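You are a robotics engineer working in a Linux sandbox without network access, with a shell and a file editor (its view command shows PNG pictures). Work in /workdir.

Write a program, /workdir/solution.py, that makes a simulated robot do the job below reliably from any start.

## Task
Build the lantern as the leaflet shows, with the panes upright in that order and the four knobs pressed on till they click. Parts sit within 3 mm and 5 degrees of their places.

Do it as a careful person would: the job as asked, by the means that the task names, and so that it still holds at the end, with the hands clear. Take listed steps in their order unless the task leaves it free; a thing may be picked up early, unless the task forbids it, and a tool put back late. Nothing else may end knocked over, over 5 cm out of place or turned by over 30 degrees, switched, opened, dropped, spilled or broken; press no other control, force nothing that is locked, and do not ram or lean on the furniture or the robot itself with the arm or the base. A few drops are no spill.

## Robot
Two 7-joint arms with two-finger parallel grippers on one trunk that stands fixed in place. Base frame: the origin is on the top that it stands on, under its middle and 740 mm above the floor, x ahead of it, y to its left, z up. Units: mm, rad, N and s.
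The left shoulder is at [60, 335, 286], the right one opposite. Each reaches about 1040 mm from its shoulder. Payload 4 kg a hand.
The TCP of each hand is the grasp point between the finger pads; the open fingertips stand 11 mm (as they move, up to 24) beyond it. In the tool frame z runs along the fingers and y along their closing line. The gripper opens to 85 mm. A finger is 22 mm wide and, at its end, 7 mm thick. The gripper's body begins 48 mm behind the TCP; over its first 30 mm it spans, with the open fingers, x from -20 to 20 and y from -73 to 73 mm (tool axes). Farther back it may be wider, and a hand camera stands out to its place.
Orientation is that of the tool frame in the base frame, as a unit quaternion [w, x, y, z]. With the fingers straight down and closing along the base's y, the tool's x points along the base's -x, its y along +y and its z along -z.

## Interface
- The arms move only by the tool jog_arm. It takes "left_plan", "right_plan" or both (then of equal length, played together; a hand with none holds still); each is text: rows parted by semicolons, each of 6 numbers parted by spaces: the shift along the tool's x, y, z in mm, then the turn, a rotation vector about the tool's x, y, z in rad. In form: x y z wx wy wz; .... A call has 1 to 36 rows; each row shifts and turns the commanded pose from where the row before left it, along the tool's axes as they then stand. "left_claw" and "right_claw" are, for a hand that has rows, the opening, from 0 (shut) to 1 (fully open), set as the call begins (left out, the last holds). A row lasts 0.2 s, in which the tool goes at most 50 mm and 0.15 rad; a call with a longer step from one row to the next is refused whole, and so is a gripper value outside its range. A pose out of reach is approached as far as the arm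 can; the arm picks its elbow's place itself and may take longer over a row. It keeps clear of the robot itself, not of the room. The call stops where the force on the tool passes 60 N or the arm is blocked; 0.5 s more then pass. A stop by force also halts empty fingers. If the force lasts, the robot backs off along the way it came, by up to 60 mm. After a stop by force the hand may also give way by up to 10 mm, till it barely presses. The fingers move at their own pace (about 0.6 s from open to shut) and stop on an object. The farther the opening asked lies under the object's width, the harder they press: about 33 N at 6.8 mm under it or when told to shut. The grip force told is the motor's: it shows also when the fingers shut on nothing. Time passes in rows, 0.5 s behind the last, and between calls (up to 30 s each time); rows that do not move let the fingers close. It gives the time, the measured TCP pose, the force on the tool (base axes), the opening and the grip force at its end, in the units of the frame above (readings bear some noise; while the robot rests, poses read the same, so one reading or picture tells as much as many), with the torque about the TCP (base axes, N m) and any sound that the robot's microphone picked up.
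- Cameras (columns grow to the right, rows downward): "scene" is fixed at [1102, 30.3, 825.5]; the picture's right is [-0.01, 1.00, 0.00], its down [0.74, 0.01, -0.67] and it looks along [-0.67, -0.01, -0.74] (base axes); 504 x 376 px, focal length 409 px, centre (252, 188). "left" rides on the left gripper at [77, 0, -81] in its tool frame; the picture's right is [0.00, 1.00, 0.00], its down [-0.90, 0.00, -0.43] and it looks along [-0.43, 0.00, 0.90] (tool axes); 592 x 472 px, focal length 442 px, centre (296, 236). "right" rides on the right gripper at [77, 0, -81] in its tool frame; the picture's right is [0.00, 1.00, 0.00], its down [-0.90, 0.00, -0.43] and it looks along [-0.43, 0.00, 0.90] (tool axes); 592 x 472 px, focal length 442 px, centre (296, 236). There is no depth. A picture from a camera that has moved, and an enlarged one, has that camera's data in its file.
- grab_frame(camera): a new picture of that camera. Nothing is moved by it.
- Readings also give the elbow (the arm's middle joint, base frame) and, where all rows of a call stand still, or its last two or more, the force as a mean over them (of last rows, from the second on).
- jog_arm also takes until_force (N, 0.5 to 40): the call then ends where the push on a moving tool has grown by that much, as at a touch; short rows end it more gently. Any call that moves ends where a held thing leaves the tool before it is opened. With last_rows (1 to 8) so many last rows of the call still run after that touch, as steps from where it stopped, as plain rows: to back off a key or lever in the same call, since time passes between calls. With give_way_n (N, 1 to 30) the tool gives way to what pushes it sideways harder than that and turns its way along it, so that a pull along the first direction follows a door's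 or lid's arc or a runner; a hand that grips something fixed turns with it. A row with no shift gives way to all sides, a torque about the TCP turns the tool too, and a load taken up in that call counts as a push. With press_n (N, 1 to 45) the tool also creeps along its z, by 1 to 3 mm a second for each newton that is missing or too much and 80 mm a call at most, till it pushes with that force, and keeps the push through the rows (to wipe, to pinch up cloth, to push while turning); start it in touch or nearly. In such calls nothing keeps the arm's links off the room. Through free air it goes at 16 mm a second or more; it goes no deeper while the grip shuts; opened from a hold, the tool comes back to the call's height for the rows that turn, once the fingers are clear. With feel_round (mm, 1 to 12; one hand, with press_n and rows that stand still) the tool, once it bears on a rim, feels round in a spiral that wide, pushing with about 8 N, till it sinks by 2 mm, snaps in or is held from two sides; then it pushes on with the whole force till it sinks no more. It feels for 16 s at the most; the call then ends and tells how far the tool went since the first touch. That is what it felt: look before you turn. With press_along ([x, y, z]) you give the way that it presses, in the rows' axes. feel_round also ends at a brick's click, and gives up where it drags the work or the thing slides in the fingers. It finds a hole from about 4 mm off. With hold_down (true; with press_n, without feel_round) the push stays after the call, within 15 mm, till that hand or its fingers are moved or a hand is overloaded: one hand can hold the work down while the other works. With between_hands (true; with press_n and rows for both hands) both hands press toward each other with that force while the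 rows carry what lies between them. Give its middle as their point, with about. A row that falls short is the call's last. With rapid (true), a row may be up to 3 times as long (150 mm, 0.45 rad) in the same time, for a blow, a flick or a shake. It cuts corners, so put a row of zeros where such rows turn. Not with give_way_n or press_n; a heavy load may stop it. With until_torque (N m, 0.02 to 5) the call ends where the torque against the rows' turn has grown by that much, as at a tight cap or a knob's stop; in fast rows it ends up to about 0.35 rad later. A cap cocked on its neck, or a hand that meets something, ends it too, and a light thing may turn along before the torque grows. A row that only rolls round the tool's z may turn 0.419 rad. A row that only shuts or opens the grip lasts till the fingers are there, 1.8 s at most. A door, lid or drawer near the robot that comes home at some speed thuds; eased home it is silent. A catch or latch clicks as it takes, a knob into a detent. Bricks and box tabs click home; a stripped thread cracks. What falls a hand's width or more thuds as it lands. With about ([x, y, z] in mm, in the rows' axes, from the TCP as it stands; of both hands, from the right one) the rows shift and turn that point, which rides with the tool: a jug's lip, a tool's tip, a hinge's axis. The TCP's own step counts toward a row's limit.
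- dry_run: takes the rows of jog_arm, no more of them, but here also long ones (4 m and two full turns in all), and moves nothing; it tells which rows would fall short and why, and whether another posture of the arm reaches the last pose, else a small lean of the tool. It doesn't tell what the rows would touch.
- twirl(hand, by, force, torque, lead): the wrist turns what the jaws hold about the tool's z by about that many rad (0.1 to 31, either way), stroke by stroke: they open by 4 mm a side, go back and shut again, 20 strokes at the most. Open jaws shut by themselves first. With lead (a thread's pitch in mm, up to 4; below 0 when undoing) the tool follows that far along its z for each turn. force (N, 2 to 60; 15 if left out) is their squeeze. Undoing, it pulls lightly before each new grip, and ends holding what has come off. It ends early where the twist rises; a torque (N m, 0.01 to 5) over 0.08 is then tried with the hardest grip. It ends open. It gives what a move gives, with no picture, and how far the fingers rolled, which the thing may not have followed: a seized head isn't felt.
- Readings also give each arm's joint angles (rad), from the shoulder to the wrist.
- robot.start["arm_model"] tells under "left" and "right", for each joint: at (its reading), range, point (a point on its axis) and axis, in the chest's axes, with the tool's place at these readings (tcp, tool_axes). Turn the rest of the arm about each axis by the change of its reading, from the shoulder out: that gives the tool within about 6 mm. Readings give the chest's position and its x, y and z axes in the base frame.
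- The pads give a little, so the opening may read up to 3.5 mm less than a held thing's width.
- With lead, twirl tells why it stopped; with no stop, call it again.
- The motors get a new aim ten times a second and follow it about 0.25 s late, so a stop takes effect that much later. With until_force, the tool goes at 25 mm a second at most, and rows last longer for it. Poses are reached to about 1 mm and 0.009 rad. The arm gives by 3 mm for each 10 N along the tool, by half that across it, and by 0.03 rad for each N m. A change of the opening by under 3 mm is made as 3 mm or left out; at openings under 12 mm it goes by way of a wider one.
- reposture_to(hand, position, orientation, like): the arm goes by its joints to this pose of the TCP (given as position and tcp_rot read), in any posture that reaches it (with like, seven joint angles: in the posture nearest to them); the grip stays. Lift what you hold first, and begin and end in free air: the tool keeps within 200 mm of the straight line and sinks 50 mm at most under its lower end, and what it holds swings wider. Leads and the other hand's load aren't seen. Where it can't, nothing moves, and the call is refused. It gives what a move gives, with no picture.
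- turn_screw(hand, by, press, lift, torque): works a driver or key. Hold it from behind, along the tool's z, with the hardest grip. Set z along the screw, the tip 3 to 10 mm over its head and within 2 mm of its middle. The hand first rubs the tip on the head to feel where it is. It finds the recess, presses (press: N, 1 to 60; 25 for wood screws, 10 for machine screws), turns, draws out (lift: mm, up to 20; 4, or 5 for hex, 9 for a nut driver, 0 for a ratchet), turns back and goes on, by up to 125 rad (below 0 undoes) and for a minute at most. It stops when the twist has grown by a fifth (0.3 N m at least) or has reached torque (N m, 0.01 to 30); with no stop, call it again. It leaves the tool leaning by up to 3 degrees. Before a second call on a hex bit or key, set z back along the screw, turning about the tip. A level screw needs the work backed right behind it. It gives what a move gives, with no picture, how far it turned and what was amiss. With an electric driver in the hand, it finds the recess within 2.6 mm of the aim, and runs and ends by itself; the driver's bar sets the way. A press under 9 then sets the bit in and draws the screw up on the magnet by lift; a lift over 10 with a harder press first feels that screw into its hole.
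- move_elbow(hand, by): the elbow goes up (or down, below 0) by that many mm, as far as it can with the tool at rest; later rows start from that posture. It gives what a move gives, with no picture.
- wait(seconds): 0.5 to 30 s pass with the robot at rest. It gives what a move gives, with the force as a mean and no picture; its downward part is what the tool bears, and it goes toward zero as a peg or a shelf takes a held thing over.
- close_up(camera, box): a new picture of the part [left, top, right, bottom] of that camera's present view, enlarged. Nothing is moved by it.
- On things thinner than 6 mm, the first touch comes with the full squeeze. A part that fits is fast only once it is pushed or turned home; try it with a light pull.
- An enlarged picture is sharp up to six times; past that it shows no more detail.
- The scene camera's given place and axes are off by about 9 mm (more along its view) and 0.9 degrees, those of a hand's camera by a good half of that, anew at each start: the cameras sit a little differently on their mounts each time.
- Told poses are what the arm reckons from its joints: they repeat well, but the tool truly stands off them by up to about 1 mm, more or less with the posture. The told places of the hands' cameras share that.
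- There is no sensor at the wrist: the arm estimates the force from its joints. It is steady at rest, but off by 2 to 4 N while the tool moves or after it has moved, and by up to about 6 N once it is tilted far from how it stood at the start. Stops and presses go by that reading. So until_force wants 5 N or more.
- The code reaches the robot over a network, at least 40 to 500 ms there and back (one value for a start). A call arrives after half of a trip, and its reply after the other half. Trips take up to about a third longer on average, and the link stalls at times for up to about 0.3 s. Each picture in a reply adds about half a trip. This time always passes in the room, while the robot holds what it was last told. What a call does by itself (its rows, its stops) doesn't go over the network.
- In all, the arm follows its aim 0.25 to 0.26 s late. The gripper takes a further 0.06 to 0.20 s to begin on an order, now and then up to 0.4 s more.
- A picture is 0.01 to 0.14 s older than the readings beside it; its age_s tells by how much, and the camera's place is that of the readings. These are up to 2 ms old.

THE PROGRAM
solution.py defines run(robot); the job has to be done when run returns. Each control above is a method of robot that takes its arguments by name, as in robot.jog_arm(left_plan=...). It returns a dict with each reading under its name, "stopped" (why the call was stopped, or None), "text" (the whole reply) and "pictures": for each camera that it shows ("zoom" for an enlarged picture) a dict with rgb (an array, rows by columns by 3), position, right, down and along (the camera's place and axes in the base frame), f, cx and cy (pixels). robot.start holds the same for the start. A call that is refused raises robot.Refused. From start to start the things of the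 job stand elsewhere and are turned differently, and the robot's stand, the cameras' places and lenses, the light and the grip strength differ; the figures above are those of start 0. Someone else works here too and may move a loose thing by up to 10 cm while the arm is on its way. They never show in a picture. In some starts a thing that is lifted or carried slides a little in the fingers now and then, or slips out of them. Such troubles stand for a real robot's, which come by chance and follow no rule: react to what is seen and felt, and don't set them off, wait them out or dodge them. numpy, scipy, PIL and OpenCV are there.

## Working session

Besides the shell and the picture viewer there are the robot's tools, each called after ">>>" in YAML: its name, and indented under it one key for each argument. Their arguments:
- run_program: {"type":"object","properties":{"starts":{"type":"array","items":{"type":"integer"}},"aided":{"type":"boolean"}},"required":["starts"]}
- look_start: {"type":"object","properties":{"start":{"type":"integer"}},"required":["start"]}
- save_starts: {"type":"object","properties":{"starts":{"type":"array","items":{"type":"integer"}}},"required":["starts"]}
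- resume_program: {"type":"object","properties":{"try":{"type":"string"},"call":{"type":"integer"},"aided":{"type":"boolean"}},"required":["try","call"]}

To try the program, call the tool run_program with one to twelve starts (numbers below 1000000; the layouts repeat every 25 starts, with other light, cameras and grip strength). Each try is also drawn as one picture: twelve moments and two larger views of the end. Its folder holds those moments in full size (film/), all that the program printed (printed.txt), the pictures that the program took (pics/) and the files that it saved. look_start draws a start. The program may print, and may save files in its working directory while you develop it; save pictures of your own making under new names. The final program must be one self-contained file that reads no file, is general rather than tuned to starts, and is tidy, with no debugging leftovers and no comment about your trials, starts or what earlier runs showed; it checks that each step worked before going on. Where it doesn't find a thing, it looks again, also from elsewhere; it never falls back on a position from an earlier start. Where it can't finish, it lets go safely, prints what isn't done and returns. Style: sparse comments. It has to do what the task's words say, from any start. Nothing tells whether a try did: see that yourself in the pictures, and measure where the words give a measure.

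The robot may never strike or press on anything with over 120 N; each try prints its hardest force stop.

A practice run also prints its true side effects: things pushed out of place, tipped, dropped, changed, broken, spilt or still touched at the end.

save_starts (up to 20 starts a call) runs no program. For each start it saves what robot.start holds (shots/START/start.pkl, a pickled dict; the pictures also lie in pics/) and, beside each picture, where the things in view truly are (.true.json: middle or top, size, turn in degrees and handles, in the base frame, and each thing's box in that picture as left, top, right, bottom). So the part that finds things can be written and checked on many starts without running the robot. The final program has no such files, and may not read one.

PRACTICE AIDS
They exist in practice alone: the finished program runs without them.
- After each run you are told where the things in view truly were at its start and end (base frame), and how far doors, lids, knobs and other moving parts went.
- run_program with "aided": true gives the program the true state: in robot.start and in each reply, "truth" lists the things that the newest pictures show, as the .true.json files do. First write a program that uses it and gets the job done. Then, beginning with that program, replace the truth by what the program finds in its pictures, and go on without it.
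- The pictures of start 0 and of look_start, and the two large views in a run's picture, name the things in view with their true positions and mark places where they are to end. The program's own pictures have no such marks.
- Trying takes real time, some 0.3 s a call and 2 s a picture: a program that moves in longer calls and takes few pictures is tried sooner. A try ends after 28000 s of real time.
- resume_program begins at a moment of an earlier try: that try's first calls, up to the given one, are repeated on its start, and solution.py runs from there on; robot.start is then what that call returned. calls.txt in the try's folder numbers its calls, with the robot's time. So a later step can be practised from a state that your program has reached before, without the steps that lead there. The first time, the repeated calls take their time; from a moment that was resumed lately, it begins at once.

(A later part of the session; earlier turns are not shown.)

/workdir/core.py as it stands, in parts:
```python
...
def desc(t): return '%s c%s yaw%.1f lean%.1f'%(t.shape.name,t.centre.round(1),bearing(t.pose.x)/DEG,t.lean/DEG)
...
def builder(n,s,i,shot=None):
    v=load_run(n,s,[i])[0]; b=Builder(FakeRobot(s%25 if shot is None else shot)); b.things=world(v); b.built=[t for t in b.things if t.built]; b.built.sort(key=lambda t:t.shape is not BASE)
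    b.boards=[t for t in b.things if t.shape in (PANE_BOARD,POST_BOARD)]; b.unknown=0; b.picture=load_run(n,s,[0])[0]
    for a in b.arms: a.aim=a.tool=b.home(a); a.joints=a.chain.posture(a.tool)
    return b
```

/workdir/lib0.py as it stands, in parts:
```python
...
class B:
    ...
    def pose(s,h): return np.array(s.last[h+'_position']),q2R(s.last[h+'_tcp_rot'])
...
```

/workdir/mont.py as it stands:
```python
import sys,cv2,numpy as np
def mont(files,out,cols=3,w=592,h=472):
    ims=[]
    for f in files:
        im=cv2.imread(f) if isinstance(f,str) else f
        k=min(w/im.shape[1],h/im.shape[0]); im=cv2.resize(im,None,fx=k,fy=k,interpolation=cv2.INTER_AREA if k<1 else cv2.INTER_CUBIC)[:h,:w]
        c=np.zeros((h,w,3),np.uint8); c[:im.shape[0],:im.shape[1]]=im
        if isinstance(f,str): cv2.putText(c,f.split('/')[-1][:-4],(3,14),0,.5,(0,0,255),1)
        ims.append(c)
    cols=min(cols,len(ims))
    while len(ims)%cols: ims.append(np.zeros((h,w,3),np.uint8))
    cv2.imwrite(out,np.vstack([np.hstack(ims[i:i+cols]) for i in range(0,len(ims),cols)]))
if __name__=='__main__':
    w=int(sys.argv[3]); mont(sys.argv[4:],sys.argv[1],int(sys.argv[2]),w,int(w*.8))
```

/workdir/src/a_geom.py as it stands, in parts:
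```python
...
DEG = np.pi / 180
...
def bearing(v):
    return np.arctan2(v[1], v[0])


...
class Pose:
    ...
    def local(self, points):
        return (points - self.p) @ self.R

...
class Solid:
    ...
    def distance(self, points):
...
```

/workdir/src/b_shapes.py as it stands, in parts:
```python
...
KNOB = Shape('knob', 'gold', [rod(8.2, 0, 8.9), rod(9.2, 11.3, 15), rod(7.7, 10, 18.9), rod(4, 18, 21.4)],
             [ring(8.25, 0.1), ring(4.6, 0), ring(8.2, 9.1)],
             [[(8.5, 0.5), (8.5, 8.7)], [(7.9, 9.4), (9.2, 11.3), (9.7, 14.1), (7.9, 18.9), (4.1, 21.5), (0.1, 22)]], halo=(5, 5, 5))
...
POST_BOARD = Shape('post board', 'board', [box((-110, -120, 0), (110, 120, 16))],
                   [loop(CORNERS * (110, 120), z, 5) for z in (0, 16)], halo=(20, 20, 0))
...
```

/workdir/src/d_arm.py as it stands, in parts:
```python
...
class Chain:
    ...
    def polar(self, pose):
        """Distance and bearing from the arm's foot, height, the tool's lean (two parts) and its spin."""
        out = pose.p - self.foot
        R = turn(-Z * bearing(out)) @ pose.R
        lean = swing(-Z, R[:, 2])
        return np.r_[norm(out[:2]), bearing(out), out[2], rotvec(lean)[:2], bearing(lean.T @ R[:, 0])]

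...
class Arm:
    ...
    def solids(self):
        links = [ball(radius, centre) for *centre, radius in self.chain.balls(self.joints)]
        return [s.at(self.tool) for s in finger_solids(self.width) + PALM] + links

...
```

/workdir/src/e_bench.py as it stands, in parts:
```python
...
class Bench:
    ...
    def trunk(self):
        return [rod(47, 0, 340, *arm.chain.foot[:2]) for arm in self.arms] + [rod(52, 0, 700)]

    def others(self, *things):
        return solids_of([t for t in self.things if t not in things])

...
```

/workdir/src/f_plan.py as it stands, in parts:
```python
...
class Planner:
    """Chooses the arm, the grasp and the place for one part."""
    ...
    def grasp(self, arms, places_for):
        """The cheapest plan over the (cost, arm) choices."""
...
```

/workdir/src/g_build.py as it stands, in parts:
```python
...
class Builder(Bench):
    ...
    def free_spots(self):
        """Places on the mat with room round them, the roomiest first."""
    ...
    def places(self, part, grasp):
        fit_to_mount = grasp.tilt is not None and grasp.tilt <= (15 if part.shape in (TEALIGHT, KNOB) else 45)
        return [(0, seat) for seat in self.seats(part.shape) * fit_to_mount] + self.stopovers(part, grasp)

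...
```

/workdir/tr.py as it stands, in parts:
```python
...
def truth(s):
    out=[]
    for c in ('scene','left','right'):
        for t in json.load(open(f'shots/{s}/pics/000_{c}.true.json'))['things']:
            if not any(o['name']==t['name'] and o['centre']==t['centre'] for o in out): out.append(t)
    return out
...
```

```bash
cd /workdir; cat src/g_build.py; cat dev_log.py dev_run.py; cat core.py show.py
```

```text
# ---------------------------------------------------------------- building

def sink(shape):
    """How far the part goes down into or onto what holds it."""
    return {TEALIGHT: RECESS, POST: TENON, FRAME: PIN - BODY, KNOB: PIN - BODY - FRAME_THICK}.get(shape, BODY)


def symmetries(shape):
    count = {TEALIGHT: 24, KNOB: 24, POST: 1, FRAME: 4}.get(shape, 2)
    return [standing((0, 0, 0), 2 * np.pi * k / count) for k in range(count)]


class Builder(Bench):
    def __init__(self, robot):
        super().__init__(robot)
        self.grasp = None
        self.failures, self.last_seen, self.spots = [], [], []

    def mounted(self, shape, seat):
        """The part of the lantern that sits in this seat, or None."""
        return next((t for t in self.built if t.shape is shape and norm(t.pose.p - (self.built[0].pose @ seat).p) < 15), None)

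    def seats(self, shape):
        """The poses in which a part of this shape would be where it belongs."""
        base = self.built[0].pose
        pins = [post and post.pose @ (Z * BODY) for post in (self.mounted(POST, seat) for seat in POST_SEATS)]
        if shape is TEALIGHT:
            seats = [base @ TEALIGHT_SEAT]
        elif shape is POST:
            seats = [base @ seat for seat in POST_SEATS if not self.mounted(POST, seat)]
        elif shape is FRAME:
            seats = [Pose(np.mean(pins, axis=0), base.R)]
        elif shape is KNOB:
            seats = [Pose(pin + Z * FRAME_THICK, base.R) for pin, seat in zip(pins, KNOB_SEATS) if not self.mounted(KNOB, seat)]
        else:
            first = [k for k, seat in enumerate(PANE_SEATS) if self.mounted(PANES[0], seat)]
            sides = [(k + PANES.index(shape)) % 4 for k in first or range(4)]
            seats = [standing((pins[k] + pins[k - 3]) / 2 - Z * BODY, bearing(pins[k - 3] - pins[k])) for k in sides]
        return [seat @ same for seat in seats for same in symmetries(shape)]

    def sits(self, part):
        for seat in self.seats(part.shape):
            twist = part.lean if part.shape in (TEALIGHT, KNOB) else norm(rotvec(seat.R.T @ part.pose.R))
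            if norm(part.centre - seat @ part.shape.centre) < 2.2 and twist < 4.5 * DEG:
                return True
        return False

    def free_spots(self):
        """Places on the mat with room round them, the roomiest first."""
        grid = np.array([(x, y, 0.0) for x in range(200, 900, 20) for y in range(-500, 600, 20)])
        patch = np.vstack([ring(radius, 0)[::4, :3] for radius in (10, 30, 55)])
        grid = grid[coverage(grid[:, None] + patch, 'mat', [self.picture]) > 0.9]
        space = np.min([s.distance(grid + Z * height) for s in self.others() + self.trunk() for height in (10, 150)], axis=0)
        away = norm(grid - self.built[0].centre, axis=1)
        spots = []
        for k in np.argsort(0.15 * away - np.minimum(space, 90)):
            if space[k] > 45 and all(norm(grid[k] - spot) > 70 for spot in spots):
                spots.append(grid[k])
        return spots[:3]

    def stopovers(self, part, grasp):
        """Places, with their costs, to set the part down for a better grasp."""
        shape = part.shape
        if shape is POST or shape in PANES:
            board, stands = (self.boards[1], HOLES) if shape is POST else (self.boards[0], SLOTS)
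            poses = [board.pose @ stand @ q for stand in stands for q in QUARTERS[::1 if shape is POST else 2]]
            return [(8, pose) for pose in poses if self.vacant(pose.p[None] + Z * 40, part)[0] and apart(pose, part.pose) > 20]
        if grasp.tilt is None:
            turns = [(12, part.pose.R)]
        else:
            leans = {TEALIGHT: {0: 0, 15: 2, 30: 4, 45: 7, 135: 18}, KNOB: {0: 0, 15: 5, 85: 9, 150: 18}}.get(shape, {0: 0})
            turns = [(cost, turn(grasp.hand.y * angle * DEG)) for lean, cost in leans.items() for angle in {lean, -lean}]
        return [(4 + cost + rank, standing(spot, yaw * DEG) @ Pose(-Z * (shape.hull @ R[2]).min(), R))
                for cost, R in turns if (R @ grasp.hand.z)[2] < -0.4
                for rank, spot in enumerate(self.spots) for yaw in range(0, 360, 30)]

    def places(self, part, grasp):
        fit_to_mount = grasp.tilt is not None and grasp.tilt <= (15 if part.shape in (TEALIGHT, KNOB) else 45)
        return [(0, seat) for seat in self.seats(part.shape) * fit_to_mount] + self.stopovers(part, grasp)

    def choose(self, shape):
        """A loose part of this shape, freshly seen."""
        def crowding(thing):
            return thing.lean - norm(flat(thing.centre) - self.arms[0].chain.foot) / 500

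        for part in sorted((t for t in self.things if t.shape is shape and t not in self.built), key=crowding):
            self.use(min(self.arms, key=lambda arm: max(norm(part.centre - arm.chain.foot), 700) + 90 * (arm.name == 'left')))
            if self.inspect(part):
                return part
            self.forget(part)
        return self.find(shape, near=self.last_seen[::-1][:2])

    def forget(self, part):
        self.things.remove(part)
        self.last_seen.append(part.centre)

    def take(self, part):
        planner = Planner(part, self.others(part) + self.trunk(), self.failures)
        arms = [(0 if arm is self.arm else 2 if arm.calibrated else 5, arm) for arm in self.arms]
        _, arm, grasp, opening = planner.grasp(arms, lambda arm, grasp: self.places(part, grasp))
        self.use(arm)
        goal = part.pose @ grasp.hand
        self.failures.append(goal)
        self.go(goal.shifted(-STANDOFF * goal.z), opening)
        if fit([part], [arm.look(part.corners)], level(1.2, 0.5), 3.5, self.others(part)) < 0.4:
            raise Trouble(f'the {part.shape.name} is no longer where it was seen')
        goal = part.pose @ grasp.hand
        arm.glide(arm.aiming(goal.shifted(-(STANDOFF - 12) * goal.z)), 6)
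        if not arm.allows([arm.aiming(goal)]) or arm.glide(arm.aiming(goal), 4, until_force=8):
            raise Trouble(f'the fingers did not get round the {part.shape.name}')
        arm.set_width(0)
        if abs(arm.width - grasp.width) > (2 if grasp.tilt is not None else 6):
            arm.set_width(opening)
            raise Trouble(f'the fingers did not close well on the {part.shape.name}')
        slide = (goal.p - arm.tool.p) @ goal.R * (1, 0, 1)
        arm.hold(part, grasp.hand.inv().shifted(slide))
        self.grasp = grasp
        if arm.glide(arm.aim.shifted(Z * 30), 5, until_force=20):
            arm.release(opening)
            raise Trouble(f'the {part.shape.name} is stuck')
        self.failures.pop()

    def relocate(self):
        """Finds the lantern again after it was moved."""
        base = self.built[0]
        shape = assembly('lantern', 'brown', copies(self.built, base.pose.inv()))
        self.things = [t for t in self.things if t not in self.built]
        self.unknown = shape.corners[:, 2].max()
        try:
            found = self.find(shape, [self.overview(base.corners, 150)], [base.centre], [Pose()])
            self.things.remove(found)
            displace(self.built, found.pose @ base.pose.inv())
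        finally:
            self.things += self.built
            self.unknown = 0.0

    def watch(self, part, ground):
        """Views of the part and of what it goes into, from the hand and from the front."""
        arm, others = self.arm, self.others(*ground)
        points = np.vstack([part.centre, *(t.corners for t in ground or [part])])
        near = arm.look(points)
        if not ground:
            return [near]
        fit(ground, [near], level(2, 1, 0.1), 6, others)
        if fit(ground, [near], level(0.5, 0.3, 0.3), 1.5, others) < 0.4:
            self.back_off()
            if ground is self.built:
                self.relocate()
            raise Trouble(f'the {ground[0].shape.name} was not where it had been seen')
        far = self.overview(np.vstack([points, part.corners]), 6)
        return [near, far] if align(far, ground, 0, 0.1, others) else [near]

    def gauge(self, views):
        """Measures how the held part sits in the fingers."""
        arm = self.arm
        part, axes, pivot = arm.load, arm.tool.R.T, arm.tool @ (Z * 12)
        firm = freedom(axes * [[0.7], [0.4], [0.7]], axes * 0.6 * DEG)
        results = []
        for doubt in (0, 1, 2.5):
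            trial = copies([part])
            if doubt:
                fit(trial, views, firm * np.c_[[4 * doubt, 1, 5 * doubt, 1, 6 * doubt, 1]], 8 * doubt, self.others(part), pivot)
            fit(trial, views, firm, 2.5, self.others(part), pivot)
            results.append((fit(trial, views, firm / 2, 1.2, self.others(part), pivot) - 0.015 * doubt, trial[0].pose))
        share, pose = max(results, key=lambda result: result[0])
        if share < 0.35:
            raise Trouble(f'the {part.shape.name} is not seen in the fingers')
        arm.hold(part, arm.tool.inv() @ pose)
        return share

    def put(self, part):
        """Brings the held part to its seat if the grasp allows, else to a stopover."""
        arm, shape = self.arm, part.shape
        grasp = self.grasp._replace(hand=arm.grip.inv())
        planner = Planner(part, self.others(part) + self.trunk(), self.failures)
        _, target, opening = planner.place(arm, grasp, self.places(part, grasp))
        if target is None:
            raise Trouble(f'there is no place for the {shape.name}')
        mounting = any(apart(target, seat) < 1 for seat in self.seats(shape))
        ground = self.built if mounting else [self.boards[1]] if shape is POST else [self.boards[0]] if shape in PANES else []
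        depth = sink(shape) if mounting else 16 if ground else 0
        top = max([t.corners[:, 2].max() for t in ground], default=0)
        self.failures.append(target @ grasp.hand)
        self.go(target.shifted(Z * (top + 14 - (target @ shape.hull)[:, 2].min())) @ grasp.hand)
        self.failures.pop()
        misses = 0
        for _ in range(14):
            anchor = ground[0].pose if ground else Pose()
            views = self.watch(part, ground)
            if grasp.tilt is not None:
                self.gauge(views)
            if ground:
                target = ground[0].pose @ anchor.inv() @ target
            if mounting:
                self.follow_posts(views)
                target = min(self.seats(shape), key=lambda seat: apart(seat, target))
            if self.line_up(part, target, depth) or not ground:
                if self.lower(part, target.shifted(flat(rng.normal(0, 0.1 * misses, 3))), depth):
                    break
                misses += 1
        else:
            raise Trouble(f'the {shape.name} does not go in')
        if mounting and shape is KNOB:
            self.press()
        arm.release(opening)
        arm.glide(arm.aim.shifted(-STANDOFF * arm.aim.z), 10, 2)
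        if mounting:
            views = self.watch(part, ground)
            fit([part], views, loose(0.8, 0.7), 3, self.others(part))
            return fit([part], views, loose(0.4, 0.5), 1.5, self.others(part)) > 0.4 and self.sits(part)
        return False

    def follow_posts(self, views):
        """Until the frame is on, the posts have a little play."""
        for post in (t for t in self.built if t.shape is POST and not self.mounted(FRAME, FRAME_SEAT)):
            trial = copies([post])
            twists = freedom([X * 0.3, Y * 0.3], np.diag([0.2, 0.2, 1]) * DEG)
            if fit(trial, views, twists, 1.5, self.others(post), post.pose.p) > 0.5:
                post.pose = trial[0].pose

    def line_up(self, part, target, depth):
        """Brings the part just over its place. Tells whether it was nearly there already."""
        arm = self.arm
        over = target.shifted(Z * (depth + 5))
        twist = swing(part.pose.z, target.z) if part.shape in (TEALIGHT, KNOB) else target.R @ part.pose.R.T
        askew = norm(rotvec(twist)) > (0.5 if part.shape in PANES else 1.0) * DEG
        if not askew and norm(flat(over.p - part.pose.p)) < 1.5 and abs(over.p - part.pose.p)[2] < 3:
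            return True
        goal = arm.aiming(Pose(over.p, twist @ part.pose.R if askew else part.pose.R) @ arm.grip.inv())
        above = goal.shifted(Z * max(arm.aim.p[2] - goal.p[2], 3))
        if arm.jog(arm.way(above, 4) + arm.way(goal, 4, above) + [goal] * 2, until_force=8):
            arm.glide(arm.aim.shifted(Z * 10), 4, 2)
        return False

    def lower(self, part, target, depth):
        """Lowers the part till it bears. If that is short of its place, lifts it again and gives False."""
        arm = self.arm
        goal = arm.aiming(arm.tool.shifted(target.p - part.pose.p))
        heights = np.r_[depth + 7, np.arange(depth + 7, depth - 5, -1.3), np.arange(depth - 5, 7, -4.5), np.arange(min(7, depth - 5), -4, -1)]
        arm.jog([goal.shifted(Z * height) for height in heights if height > -3.5], until_force=7)
        short = part.pose.p[2] - target.p[2]
        if short < (depth - 1.5 if part.shape is KNOB and depth else 1.8 if depth else 6):
            return True
        arm.glide(arm.aim.shifted(Z * (depth + 6 - min(short, depth))), 4, 2)
        return False

    def press(self):
        arm = self.arm
        for force in (15, 25, 35, 45):
            arm.jog([arm.aim] * 6, press_n=force, press_along=(-Z @ arm.tool.R).tolist())
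            if 'click' in arm.reply['text']:
                return True
        return False

    def back_off(self):
        arm = self.arm
        arm.aim = arm.tool
        way = Z if arm.load else -arm.tool.z
        for _ in range(5):
            if clearance(arm.bulk(), [arm.tool], self.others(arm.load))[0] > 25 or arm.glide(arm.aim.shifted(way * 35), 5, until_force=20):
                break

    def mount(self, shape):
        self.failures, self.last_seen = [], []
        why = f'the {shape.name} does not sit in its place'
        for _ in range(10):
            try:
                self.spots = self.free_spots()
                part = self.arm.load
                if part is None:
                    part = self.choose(shape)
                    if self.sits(part):
                        break
                    self.take(part)
                if self.put(part):
                    break
            except Trouble as trouble:
                why = str(trouble)
                self.back_off()
        else:
            raise Trouble(why)
        self.built.append(part)


STEPS = [TEALIGHT] + [POST] * 4 + PANES + [FRAME] + [KNOB] * 4


def run(robot):
    builder = Builder(robot)
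    builder.unfold()
    builder.survey()
    for shape in STEPS:
        builder.mount(shape)
import pickle, time
np.set_printoptions(suppress=True, linewidth=200, precision=2)
_views = []
_LOG = open('log.txt', 'w')
_state = {'truth': None, 'calls': 0, 't': 0}
def note(*a):
    print('[c%d t%.0f v%d]' % (_state['calls'], _state['t'], len(_views) - 1), *a, file=_LOG, flush=True)
def _keep(view, extra=None):
    P = view.told
    pic = dict(position=P.p, right=P.x, down=P.y, along=P.z, f=view.f, cx=view.middle[0] + .5, cy=view.middle[1] + .5)
    pickle.dump(dict(pic=pic, png=cv2.imencode('.png', view.rgb)[1], cam=view.camera.name, mount=(view.camera.mount.p, view.camera.mount.R), truth=_state['truth'], extra=extra,
                     blockers=[(s.kind, s.pose.p, s.pose.R, s.half) for s in view.blockers]), open('view%03d.pkl' % len(_views), 'wb'))
    view.number = len(_views)
    _views.append(0)
def desc(t): return 'None' if t is None else '%s c%s yaw%.1f lean%.1f/%.0f'%(t.shape.name,t.centre.round(1),bearing(t.pose.x)/DEG,t.lean/DEG,bearing(t.pose.z)/DEG)
def hook(owner, name, after):
    f = owner[name] if isinstance(owner, dict) else getattr(owner, name)
    def g(*a, **k):
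        r = f(*a, **k); after(r, *a, **k); return r
    owner.__setitem__(name, g) if isinstance(owner, dict) else setattr(owner, name, g)
def _world():
    b = _state['bench']
    return dict(things=[(t.shape.name, t.pose.p, t.pose.R, t in b.built, t is b.arm.load) for t in b.things], tool=(b.arm.tool.p, b.arm.tool.R), width=b.arm.width, call=_state['calls'])
hook(Bench, '__init__', lambda r, b, *a: _state.update(bench=b))
hook(Arm, 'look', lambda v, *a, **k: _keep(v, _world()))
hook(Bench, 'overview', lambda v, *a, **k: _keep(v, _world()))
hook(globals(), 'likeliest', lambda r, g, v, o: note('  likeliest', len(g), desc(r[0]), round(r[1], 2), r[0] and round(filled(r[0], v, o), 2)))
hook(globals(), 'calibrate', lambda r, c, t, *a: note('  calibrate', r, c.mount.p, rotvec(c.mount.R) / DEG, desc(t[0])))
hook(globals(), 'align', lambda r, v, *a: r or note('  align failed'))
hook(Bench, 'inspect', lambda r, b, t, *a, **k: note('inspect', r, desc(t)))
hook(Bench, 'sightings', lambda r, *a, **k: note('sightings', [desc(t) for t in r[:4]]))
hook(Arm, 'travel', lambda r, a, g, *x, **k: r or note('  no way to', a.chain.polar(g)))
hook(Trouble, '__init__', lambda r, e, *a: note('TROUBLE', *a))
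class Spy:
    def __init__(s, robot): s.r = robot; s.start = robot.start; s.Refused = robot.Refused
    def __getattr__(s, n):
        def call(**k):
            _state['calls'] += 1
            r = getattr(s.r, n)(**k)
            _state['t'] = r.get('t', _state['t'])
            if r.get('truth'): _state['truth'] = r['truth']
            odd = [l for l in r['text'].split('\n') if not l.startswith(('t:', 'left_', 'right_', 'chest', 'left joints', 'right joints', 'taken', 'every row')) and 'of its own' not in l]
            if odd or r['stopped']: note('   ', n, r['stopped'], [o[:230] for o in odd if str(r['stopped']) not in o])
            return r
        return call
def _off(part, t):
    d = t.inv() @ part.pose
    return d.p, rotvec(d.R) / DEG
hook(Planner, 'grasp', lambda r, p, *a: note('plan', round(r.cost, 2), r.arm.name, 'tilt', r.grasp.tilt, r.grasp.hand.p, r.opening, r.arm.chain.polar(p.part.pose @ r.grasp.hand), 'cpu', round(time.process_time())))
hook(Builder, 'take', lambda r, b, p: note('took', desc(p), 'width', b.arm.width))
hook(Builder, 'gauge', lambda r, b, v: note('  gauge', len(v), round(r, 2), (b.arm.grip @ b.grasp.hand) @ (Z * 12) - Z * 12, rotvec((b.arm.grip @ b.grasp.hand).R) / DEG))
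_line_up = Builder.line_up
def line_up(b, p, t, d):
    note('  off', *_off(p, t), 'drift', b.arm.drifts[-1], len(b.arm.drifts)); return _line_up(b, p, t, d)
Builder.line_up = line_up
hook(Builder, 'watch', lambda r, b, p, g: g and note('  watch', len(r), desc(g[0]), [round(fit(copies(g), [v], level(.01, .01, .01), 1, b.others(*g)), 2) for v in r]))
hook(Builder, 'lower', lambda r, b, p, t, d: note('  lower', r, *_off(p, t), b.arm.force))
hook(Builder, 'press', lambda r, b, *a: note('  press', r, b.arm.tool.p, b.arm.force))
hook(Builder, 'put', lambda r, b, p: note('PUT', r, desc(p), *_off(p, min(b.seats(p.shape), key=lambda s: apart(s, p.pose)))))
def _save(r, b, *a):
    S = dict(things=[(t.shape.name, t.pose.p, t.pose.R) for t in b.things], built=[b.things.index(t) for t in b.built], boards=[b.things.index(t) for t in b.boards], arm=b.arms.index(b.arm),
             arms=[(a.camera.mount.p, a.camera.mount.R, a.calibrated, a.offsets, a.aim.p, a.aim.R, {k: v for k, v in a.reply.items() if k != 'pictures'}) for a in b.arms], scene=(b.scene.mount.p, b.scene.mount.R), picture=b.picture.rgb,
             start=b.arm.robot.start, calls=_state['calls'])
    pickle.dump(S, open('state%04d.pkl' % _state['calls'], 'wb')); note('STATE', len(b.built))
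hook(Builder, 'mount', _save); hook(Bench, 'survey', _save)
_run = run
def run(robot):
    robot = Spy(robot)
    if RESUME:
        S = pickle.loads(RESUME); robot.start = S['start']; _state['calls'] = S['calls']
        def survey(b):
            names = {s.name: s for s in STEPS + [BASE, LEAFLET, POST_BOARD, PANE_BOARD]}
            b.things = [Thing(names[n], Pose(p, R)) for n, p, R in S['things']]
            b.built, b.boards, b.arm, b.unknown = [b.things[k] for k in S['built']], [b.things[k] for k in S['boards']], b.arms[S['arm']], 0
            for a, (p, R, c, o, ap, aR, reply) in zip(b.arms, S['arms']):
                a.camera.mount, a.calibrated, a.offsets, a.aim = Pose(p, R), c, o, Pose(ap, aR); a.read(reply)
            b.scene.mount = Pose(*S['scene']); b.picture = b.scene.sight.without([]); b.picture.rgb = S['picture']
            del STEPS[:len(b.built) - 1]
        Builder.survey, Builder.unfold = survey, lambda b: None
    try: _run(robot)
    except Exception:
        import traceback; note(traceback.format_exc()); print(traceback.format_exc()[-700:])
    note('END cpu', time.process_time())
import glob,pickle,sys
for _f in sorted(glob.glob('/workdir/src/*.py')): exec(compile(open(_f).read(),_f,'exec'))
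np.set_printoptions(suppress=True,linewidth=200,precision=2)
from mont import mont
class Cam0(Camera):
    def __init__(s,name): s.name=name; s.mount=Pose()
def load_view(f,cams):
    d=pickle.load(open(f,'rb')); cam=cams.setdefault(d['cam'],Cam0(d['cam']))
    d['pic']['rgb']=cv2.imdecode(d['png'],1)
    v=View(d['pic'],cam); v.blockers=[Solid(k,Pose(p,R),h) for k,p,R,h in d['blockers']]; v.info=d; v.mount=Pose(*d['mount']); return v
def load_run(n,start=None,which=None):
    run=glob.glob('/workdir/runs/%03d_*%s'%(n,'' if start is None else 'start%d'%start))[0]; cams={}
    V=[load_view(f,cams) for f in (sorted(glob.glob(run+'/view*.pkl')) if which is None else [run+'/view%03d.pkl'%i for i in which])]
    for v in V: v.camera.mount=v.mount
    return V
def draw(v,things,others=(),k=1,im=None,col=(0,0,255)):
    if im is None: im=cv2.resize(v.rgb[:,:,::-1],None,fx=k,fy=k,interpolation=cv2.INTER_CUBIC)
    if things:
        for u in v.project(visible(things,v,others)[:,:3]): cv2.circle(im,tuple(np.round(((u+.5)*k-.5)*16).astype(int)),12,col,-1,cv2.LINE_AA,4)
    return im
def desc(t): return '%s c%s yaw%.1f lean%.1f'%(t.shape.name,t.centre.round(1),bearing(t.pose.x)/DEG,t.lean/DEG)
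def truths(V):
    out=[]
    for v in V:
        for t in v.info['truth'] or []:
            if not any(o['name']==t['name'] and o['centre']==t['centre'] for o in out): out.append(t)
    return out
def cal12(s):
    V=load_run(12,s); T=truths(V); t=[t for t in T if 'base' in t['name']][0]
    b=Thing(BASE,standing(flat(t['centre']),t['yaw']*DEG))
    for _ in range(2): calibrate(V[1].camera,[b],V[7:12])
    return V,T,b
SHAPES={s.name:s for s in [BASE,POST,FRAME,TEALIGHT,KNOB,POST_BOARD,PANE_BOARD,POST_RACK,PANE_RACK,LEAFLET]+PANES}
def world(v):
    out=[]
    for n,p,R,built,held in v.info['extra']['things']:
        t=Thing(SHAPES[n],Pose(p,R)); t.built=built; t.held=held; out.append(t)
    return out
class FakeRobot:
    class Refused(Exception): pass
    def __init__(s,start): s.start=pickle.load(open('/workdir/shots/%d/start.pkl'%start,'rb'))
def builder(n,s,i,shot=None):
    v=load_run(n,s,[i])[0]; b=Builder(FakeRobot(s%25 if shot is None else shot)); b.things=world(v); b.built=[t for t in b.things if t.built]; b.built.sort(key=lambda t:t.shape is not BASE)
    b.boards=[t for t in b.things if t.shape in (PANE_BOARD,POST_BOARD)]; b.unknown=0; b.picture=load_run(n,s,[0])[0]
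    for a in b.arms: a.aim=a.tool=b.home(a); a.joints=a.chain.posture(a.tool)
    return b
# show.py run start cols width views... (view[:worldview]; 'n-' = no overlay)
from core import *
n,s,cols,w=map(int,sys.argv[1:5]); ims=[]
for a in sys.argv[5:]:
    i=int(a.rstrip('-').split(':')[0]); v=load_run(n,s,[i])[0]
    j=int(a.split(':')[1]) if ':' in a else i
    u=load_run(n,s,[j])[0]
    if u.camera.name==v.camera.name: v.camera.mount=u.mount
    im=draw(v,[] if a.endswith('-') else world(u),k=max(1,w/v.size[0])); cv2.putText(im,a,(3,16),0,.6,(255,0,255),2); ims.append(im)
mont(ims,'v/a.png',cols,w,int(w*.8))
```

```bash
cd /workdir; ls; ls runs; cat tr.py; cat mont.py; python3 -c "
from mont import mont
import cv2
ims=[cv2.imread('shots/%d/pics/000_scene.png'%s) for s in (4,5,6,9,12,22)]
mont(ims,'v/a.png',3,600,448)"
```

```text
build.py
core.py
dev_data.py
dev_log.py
dev_run.py
lib0.py
meas.py
mont.py
old_geom.py
pics
runs
shots
show.py
solution.py
src
start0
t.py
tr.py
v
003_start0
004_start0
007_start2
008_start0
009_start0
010_start0
011_start0
012_start13
012_start17
012_start22
012_start24
012_start6
012_start9
013_start24
014_start4
014_start5
import json,pickle,numpy as np
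def truth(s):
    out=[]
    for c in ('scene','left','right'):
        for t in json.load(open(f'shots/{s}/pics/000_{c}.true.json'))['things']:
            if not any(o['name']==t['name'] and o['centre']==t['centre'] for o in out): out.append(t)
    return out
if __name__=='__main__':
  for s in range(27):
    T=truth(s)
    def f(n): return ' '.join('(%d,%d,%d y%d%s)'%(*t['centre'],t['yaw'],' T%d'%t['tilt'] if t['tilt']>3 else '') for t in T if n in t['name'])
    P=[t for t in T if 'post' in t['name']]
    print(s,'base',f('base'),'tea',f('tea'),'frame',f('frame'),'leafl',f('leaflet'),'\n   knobs',f('knob'),'\n   posts',P[0]['centre'][:2],P[-1]['centre'][:2],P[0]['yaw'],'sun',f('sun'),'leaf',f('leaf p'),[t['name'] for t in T if not any(k in t['name'] for k in('lantern','pane','tea'))])
import sys,cv2,numpy as np
def mont(files,out,cols=3,w=592,h=472):
    ims=[]
    for f in files:
        im=cv2.imread(f) if isinstance(f,str) else f
        k=min(w/im.shape[1],h/im.shape[0]); im=cv2.resize(im,None,fx=k,fy=k,interpolation=cv2.INTER_AREA if k<1 else cv2.INTER_CUBIC)[:h,:w]
        c=np.zeros((h,w,3),np.uint8); c[:im.shape[0],:im.shape[1]]=im
        if isinstance(f,str): cv2.putText(c,f.split('/')[-1][:-4],(3,14),0,.5,(0,0,255),1)
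        ims.append(c)
    cols=min(cols,len(ims))
    while len(ims)%cols: ims.append(np.zeros((h,w,3),np.uint8))
    cv2.imwrite(out,np.vstack([np.hstack(ims[i:i+cols]) for i in range(0,len(ims),cols)]))
if __name__=='__main__':
    w=int(sys.argv[3]); mont(sys.argv[4:],sys.argv[1],int(sys.argv[2]),w,int(w*.8))
```

View /workdir/v/a.png

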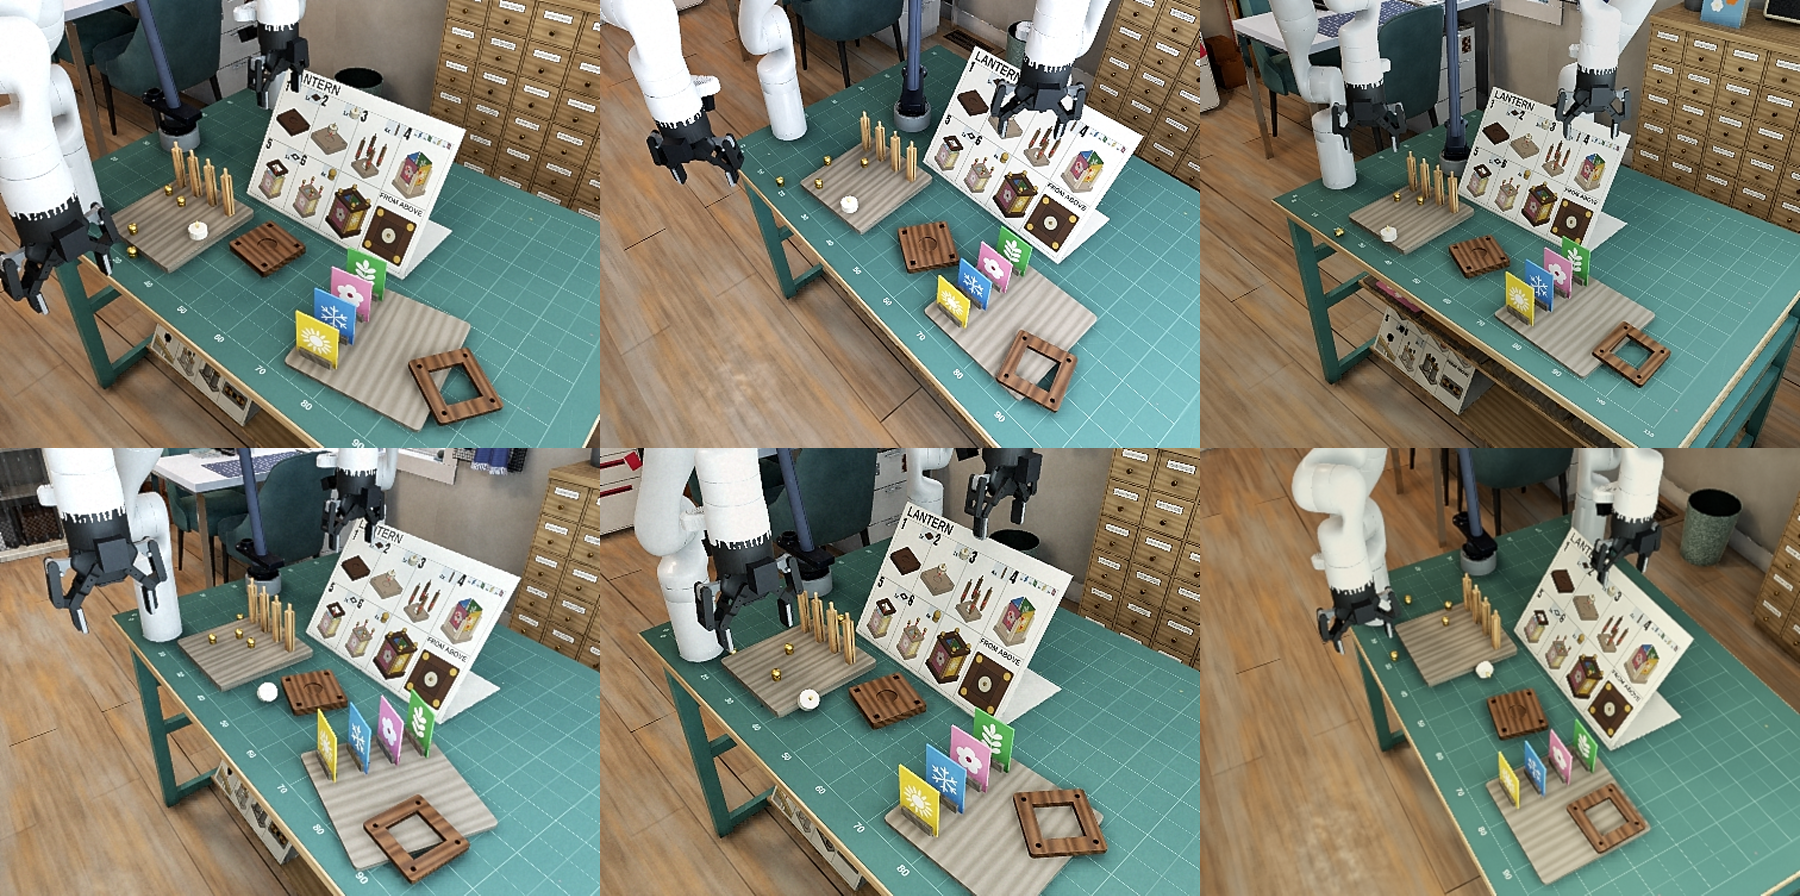

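```bash
cd /workdir; cat > t.py <<'E'
from tr import truth
import numpy as np
for s in range(25):
    T=truth(s)
    def f(n): return ' '.join('(%d,%d,%d%s)'%(*t['centre'],' T%d'%t['tilt'] if t['tilt']>3 else '') for t in T if n in t['name'])
    def d(n): 
        t=[t for t in T if n in t['name']]
        return '' if not t else 'R%d L%d'%(np.hypot(t[0]['centre'][0]-60,t[0]['centre'][1]+330),np.hypot(t[0]['centre'][0]-60,t[0]['centre'][1]-330))
    print(s,'base',f('base'),d('base'),'frame',f('frame'),d('frame'),'leaf',d('leaf p'),'knobs',f('knob'))
E
python3 t.py; grep -v '^  File\|^    \|likeliest\|sightings\|STATE' runs/014_start5/log.txt | cut -c1-190; grep -n 'plan\|PUT\|TROUBLE' runs/014_start4/log.txt | cut -c1-170 | head -50
```

```text
0 base (420,23,10) R504 L473 frame (730,216,14) R864 L679 leaf R698 L457 knobs (321,-307,11) (237,-189,27) (280,-349,9 T85)
1 base (458,-179,10) R425 L646 frame (851,-214,14) R799 L960 leaf R679 L790 knobs (213,-354,11) (141,-252,27) (259,-266,27)
2 base (485,-158,10) R458 L647 frame (854,-296,13 T6) R794 L1011 leaf R638 L754 knobs (136,-340,9 T85) (180,-199,27) (224,-358,11)
3 base (391,67,10) R516 L422 frame (741,243,14) R889 L686 leaf R735 L463 knobs (221,-210,27) (253,-102,27) (346,-190,27)
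4 base (460,-156,10) R436 L629 frame (905,-196,12 T6) R855 L995 leaf R651 L771 knobs (173,-174,27) (226,-182,27) (265,-342,11) (224,-308,27)
5 base (444,59,10) R546 L469 frame (708,264,14) R879 L651 leaf R701 L433 knobs (271,-305,11) (206,-198,27) (207,-106,27) (286,-205,27)
6 base (439,56,10) R540 L467 frame (758,343,11 T6) R969 L698 leaf R757 L474 knobs (326,-285,9 T86) (196,-155,27) (216,-93,27)
7 base (433,69,10) R546 L455 frame (703,267,14) R877 L646 leaf R714 L442 knobs (198,-149,27) (111,-141,11) (236,-83,27) (308,-255,11)
8 base (411,3,10) R483 L479 frame (660,234,14) R823 L607 leaf R678 L468 knobs (356,-267,11) (281,-207,27) (323,-230,27)
9 base (478,-180,10) R444 L659 frame (848,-269,14) R790 L989 leaf R679 L788 knobs (198,-263,27) (214,-201,27) (265,-199,27)
10 base (514,-168,10) R482 L673 frame (902,-171,14) R856 L979 leaf R687 L798 knobs (197,-306,27) (266,-349,11) (241,-218,27)
11 base (513,-196,10) R472 L694 frame (837,-309,14) R777 L1006 leaf R668 L779 knobs (151,-198,27) (259,-350,11) (146,-297,27)
12 base (462,-153,10) R439 L628 frame (849,-150,14) R809 L923 leaf R666 L784 knobs (274,-276,27) (217,-209,27) (178,-47,11)
13 base (391,61,10) R512 L426 frame (713,312,14) R915 L653 leaf R743 L470 knobs (288,-233,27) (179,-272,9 T85) (372,-201,11) (339,-221,11)
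14 base (476,80,10) R584 L485 frame (768,255,14) R918 L711 leaf R738 L470 knobs (220,-169,27) (267,-302,11) (169,-149,27)
15 base (415,83,10) R544 L432 frame (632,288,14) R842 L573 leaf R711 L437 knobs (367,-199,11) (311,-225,27) (204,-123,27) (102,-69,11)
16 base (527,-220,10) R479 L721 frame (860,-183,14) R813 L950 leaf R667 L786 knobs (218,-309,27) (256,-168,27) (214,-359,11)
17 base (522,-218,10) R475 L716 frame (867,-287,13 T8) R808 L1015 leaf R625 L753 knobs (169,-32,9 T85) (176,-294,27) (133,-58,11)
18 base (529,-217,10) R482 L720 frame (822,-285,14) R763 L979 leaf R663 L765 knobs (242,-198,27) (231,-308,27)
19 base (533,-196,10) R491 L707 frame (895,-180,14) R848 L978 leaf R723 L820 knobs (255,-264,27) (291,-316,27) (210,-178,27)
20 base (472,-206,10) R430 L676 frame (801,-190,14) R754 L905 leaf R667 L765 knobs (96,-216,11 T148) (270,-261,27) (253,-213,27)
21 base (407,101,10) R553 L415 frame (754,239,14) R897 L699 leaf R736 L454 knobs (260,-127,27) (278,-275,11) (278,-183,27) (325,-250,11)
22 base (534,-175,10) R498 L692 frame (841,-151,14) R801 L917 leaf R681 L785 knobs (148,-162,27) (198,-193,27) (236,-349,11) (59,-239,9 T86)
23 base (420,-32,10) R467 L510 frame (732,169,14) R837 L691 leaf R677 L467 knobs (152,-337,9 T86) (284,-280,27) (344,-301,11) (102,-162,27)
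24 base (485,-166,10) R455 L653 frame (866,-177,14) R820 L952 leaf R663 L780 knobs (81,-204,11 T152) (163,-266,27) (257,-341,11) (178,-388,9 T86)
[c14 t38 v2] inspect True base c[446.   63.4  11.6] yaw-164.1 lean0.0/0
[c19 t52 v3] TROUBLE the right arm did not arrive (None)
[c19 t52 v3] Traceback (most recent call last):
<run_path>.Trouble: the right arm did not arrive (None)

[c19 t52 v3] END cpu 6.396963642
25:[c49 t101 v14] plan 0.62 right tilt 0 [ 0.    0.   29.38] 51 [289.41   0.38  46.75   0.     0.    -0.02] cpu 22
39:[c72 t139 v23] PUT True tealight c[ 459.3 -155.    31.5] yaw173.1 lean1.1/-11 [0.94 0.16 0.28] [-0.08 -1.11 -0.16]
44:[c78 t146 v25] plan 0.09 right tilt 0 [ 0.  0. 66.] 30 [331.96   0.63  81.43  -0.     0.    -0.62] cpu 27
46:[c84 t159 v26] TROUBLE the fingers did not get round the post
50:[c93 t173 v28] plan 0.72 right tilt 0 [ 0.  0. 98.] 30 [332.14   0.63 113.54  -0.     0.     0.93] cpu 30
61:[c113 t209 v35] PUT True post c[ 423.3 -108.    73.2] yaw-96.8 lean0.1/26 [ 0.11 -0.03  0.32] [-0.06 -0.04 -0.06]
66:[c119 t217 v37] plan 0.13 right tilt 0 [ 0.  0. 90.] 30 [291.62   0.74 105.18   0.     0.    -0.73] cpu 33
77:[c139 t257 v44] PUT True post c[ 413.3 -191.2   72. ] yaw-7.5 lean0.1/-3 [-0.55  0.57 -0.52] [-0.01  0.14 -0.9 ]
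82:[c145 t265 v46] plan 0.36 right tilt 0 [ 0.  0. 66.] 30 [255.15   0.87  81.45  -0.     0.01  -0.87] cpu 38
84:[c151 t277 v47] TROUBLE the fingers did not get round the post
88:[c160 t291 v49] plan 0.92 right tilt 0 [ 0.  0. 66.] 30 [255.33   0.87  81.36   0.     0.     2.28] cpu 41
90:[c166 t307 v50] TROUBLE the fingers did not get round the post
95:[c175 t322 v52] plan 1.34 right tilt 0 [ 0.  0. 98.] 30 [254.98   0.87 113.42   0.    -0.01   0.7 ] cpu 45
105:[c196 t371 v59] PUT True post c[ 507.3 -118.1   72.8] yaw174.1 lean0.4/-72 [-0.2  -0.25  0.41] [-0.37 -0.16  0.53]
110:[c203 t387 v61] plan 0.42 right tilt 0 [ 0.  0. 90.] 30 [225.22   1.05 105.79   0.    -0.    -1.06] cpu 50
121:[c223 t432 v68] PUT True post c[ 497.8 -201.2   72.1] yaw82.9 lean0.2/168 [-0.18  0.1   0.07] [-0.21  0.02 -1.44]
126:[c229 t441 v70] plan 0.04 right tilt 0 [ 0.  0. 98.] 17 [645.7    0.22 106.61   0.02  -0.    -0.06] cpu 54
137:[c250 t480 v77] PUT True blossom pane c[ 456.2 -196.1   68.8] yaw-6.4 lean0.2/-15 [0.13 0.17 0.05] [ 0.03  0.17 -0.17]
142:[c256 t490 v79] plan 0.21 right tilt 0 [ 0.  0. 98.] 17 [649.46   0.04 106.58   0.03   0.     0.12] cpu 57
152:[c277 t529 v86] PUT True sun pane c[ 503.3 -159.7   69.5] yaw83.9 lean0.3/171 [-0.27 -0.92 -0.21] [-0.27  0.01  0.1 ]
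157:[c283 t537 v88] plan 0.07 right tilt 0 [ 0.  0. 98.] 17 [651.66   0.31 106.56   0.02  -0.    -0.15] cpu 60
168:[c304 t576 v95] PUT True leaf pane c[ 465.1 -114.2   69.3] yaw-6.1 lean0.6/114 [ 0.04 -1.36 -0.14] [-0.55 -0.32 -0.14]
178:[c322 t602 v101] plan 0.17 right tilt 0 [ 0.  0. 98.] 17 [645.18   0.13 106.55   0.03   0.01   0.04] cpu 66
191:[c346 t646 v110] PUT True snowflake pane c[ 419.3 -150.7   69.6] yaw84.0 lean0.1/168 [-0.17 -0.76  0.17] [-0.15  0.02  0.05]
196:[c352 t657 v112] plan 5.61 right tilt 45 [14.   44.   26.78] 38 [819.53   0.13  37.57  -0.48  -0.53  -0.65] cpu 71
206:[c372 t698 v119] PUT True frame c[ 460.9 -155.4  124.9] yaw-95.9 lean0.5/-170 [-0.01  0.44 -0.41] [ 0.47  0.13 -0.38]
211:[c382 t719 v122] plan 5.94 left tilt 15 [-0.72 -1.24 28.91] 33.4 [703.86  -1.27  29.85  -0.09  -0.25  -0.36] cpu 84
214:[c390 t750 v124] TROUBLE the left camera could not be measured
218:[c401 t772 v127] plan 5.94 left tilt 15 [-0.72 -1.24 28.91] 33.4 [703.7   -1.27  29.45  -0.09  -0.24  -0.36] cpu 97
221:[c409 t806 v129] TROUBLE the left camera could not be measured
225:[c420 t827 v132] plan 5.94 left tilt 15 [-0.72 -1.24 28.91] 33.4 [703.66  -1.27  29.5   -0.09  -0.25  -0.36] cpu 109
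228:[c428 t860 v134] TROUBLE the left camera could not be measured
232:[c439 t883 v137] plan 5.94 left tilt 15 [-0.72 -1.24 28.91] 33.4 [703.71  -1.27  29.57  -0.09  -0.25  -0.36] cpu 122
235:[c447 t916 v139] TROUBLE the left camera could not be measured
239:[c458 t940 v142] plan 5.94 left tilt 15 [-0.72 -1.24 28.91] 33.4 [703.7   -1.27  29.71  -0.09  -0.25  -0.36] cpu 134
242:[c466 t972 v144] TROUBLE the left camera could not be measured
246:[c477 t996 v147] plan 5.94 left tilt 15 [-0.72 -1.24 28.91] 33.4 [703.67  -1.27  29.37  -0.09  -0.25  -0.36] cpu 146
247:[c479 t1013 v147] TROUBLE the right arm did not arrive (None)
251:[c488 t1028 v150] plan 5.94 left tilt 15 [-0.72 -1.24 28.91] 33.4 [703.83  -1.27  29.13  -0.09  -0.25  -0.36] cpu 157
254:[c496 t1060 v152] TROUBLE the left camera could not be measured
258:[c507 t1084 v155] plan 5.94 left tilt 15 [-0.72 -1.24 28.91] 33.4 [703.87  -1.27  29.33  -0.09  -0.25  -0.36] cpu 169
261:[c515 t1116 v157] TROUBLE the left camera could not be measured
265:[c526 t1139 v160] plan 5.94 left tilt 15 [-0.72 -1.24 28.91] 33.4 [703.92  -1.27  29.27  -0.09  -0.25  -0.36] cpu 181
268:[c534 t1172 v162] TROUBLE the left camera could not be measured
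272:[c545 t1196 v165] plan 5.94 left tilt 15 [-0.72 -1.24 28.91] 33.4 [703.9   -1.27  29.61  -0.09  -0.25  -0.36] cpu 193
275:[c553 t1229 v167] TROUBLE the left camera could not be measured
276:[c553 t1229 v167] TROUBLE the left camera could not be measured
```

```bash
cd /workdir; ls runs/014_start5; tail -4 runs/014_start5/calls.txt | cut -c1-400; tail -22 runs/014_start5/log.txt | cut -c1-300; grep -n -B3 -A2 'did not arrive' runs/014_start4/log.txt | cut -c1-400; sed -n '476,480p' runs/014_start4/calls.txt | cut -c1-300
```

```text
calls.txt
film
film.png
log.txt
pics
printed.txt
solution.py
view000.pkl
view001.pkl
view002.pkl
view003.pkl
16 48.9 s jog_arm
17 49.2 s close_up
18 49.3 s dry_run
19 52.1 s jog_arm
         ~~~~^^^^^^^
  File "solution.py", line 1543, in run
    builder.survey()
    ~~~~~~~~~~~~~~^^
  File "solution.py", line 1570, in g
    r = f(*a, **k); after(r, *a, **k); return r
  File "solution.py", line 1127, in survey
    self.calibrate()
    ~~~~~~~~~~~~~~^^
  File "solution.py", line 1100, in calibrate
    views += self.view_from((self.vantage(middle, close + farther + more, spin, 0, aside) for more in (0, 50, 100, 150)), corners)
             ~~~~~~~~~~~~~~^^^^^^^^^^^^^^^^^^^^^^^^^^^^^^^^^^^^^^^^^^^^^^^^^^^^^^^^^^^^^^^^^^^^^^^^^^^^^^^^^^^^^^^^^^^^^^^^^^^^^^^
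  File "solution.py", line 1023, in view_from
    if self.arm.travel(tool, self.obstacles(), None if self.arm.load else FULL_OPEN):
       ~~~~~~~~~~~~~~~^^^^^^^^^^^^^^^^^^^^^^^^^^^^^^^^^^^^^^^^^^^^^^^^^^^^^^^^^^^^^^
  File "solution.py", line 1570, in g
    r = f(*a, **k); after(r, *a, **k); return r
  File "solution.py", line 895, in travel
    raise Trouble(f'the {self.name} arm did not arrive ({stopped})')
<run_path>.Trouble: the right arm did not arrive (None)

[c19 t52 v3] END cpu 6.396963642
244-[c477 t996 v147]   likeliest 26 knob c[ 265.6 -341.7   11.2] yaw26.4 lean2.8/167 0.8 0.82
245-[c477 t996 v147] inspect True knob c[ 265.6 -341.7   11.2] yaw26.4 lean0.0/167
246-[c477 t996 v147] plan 5.94 left tilt 15 [-0.72 -1.24 28.91] 33.4 [703.67  -1.27  29.37  -0.09  -0.25  -0.36] cpu 146
247:[c479 t1013 v147] TROUBLE the right arm did not arrive (None)
248-[c488 t1028 v150]   likeliest 3 knob c[ 265.7 -341.8   10.9] yaw26.4 lean2.2/65 0.73 0.81
249-[c488 t1028 v150]   likeliest 26 knob c[ 265.7 -341.8   10.9] yaw26.4 lean2.2/65 0.73 0.81
476 996.0 s jog_arm
477 996.2 s close_up
478 1007.0 s dry_run
479 1012.6 s jog_arm
480 1013.1 s dry_run
```

```bash
cd /workdir; cat > t.py <<'E'
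from core import *
import time
b=builder(14,4,123)
for t in b.things:
    if t.shape in (KNOB,POST_BOARD): print(desc(t))
part=[t for t in b.things if t.shape is KNOB and t.centre[2]<15][0]
b.spots=b.free_spots(); print(b.spots)
pl=Planner(part,b.others(part)+b.trunk(),[])
t0=time.time()
r=pl.grasp([(0,b.arms[0])],lambda a,g:b.places(part,g)); print(r.cost,r.grasp.tilt,r.opening,b.arms[0].chain.polar(part.pose@r.grasp.hand),time.time()-t0)
print(b.boards[1].solids[0].distance(part.centre[None]), b.boards[1].pose.local(part.centre), bearing(b.boards[1].pose.x)/DEG)
E
python3 t.py; python3 show.py 14 4 3 500 120:123 121:123 122:123
```

```text
post board c[ 249.7 -209.2    8.4] yaw0.0 lean0.0
knob c[ 265.6 -341.9   11.6] yaw26.3 lean0.0
knob c[ 223.8 -306.    26.7] yaw-16.2 lean0.0
knob c[ 226.1 -178.3   27.3] yaw-154.8 lean140.0
knob c[ 171.6 -170.9   27.3] yaw-140.8 lean140.0
[array([ 460., -300.,    0.]), array([ 560., -300.,    0.]), array([ 500., -360.,    0.])]
6.588430496402915 30 33.4 [205.88  -0.04  29.68  -0.52   0.01   1.55] 9.010362386703491
[12.66] [  15.86 -132.66   11.29] 0.002868198823187103
```

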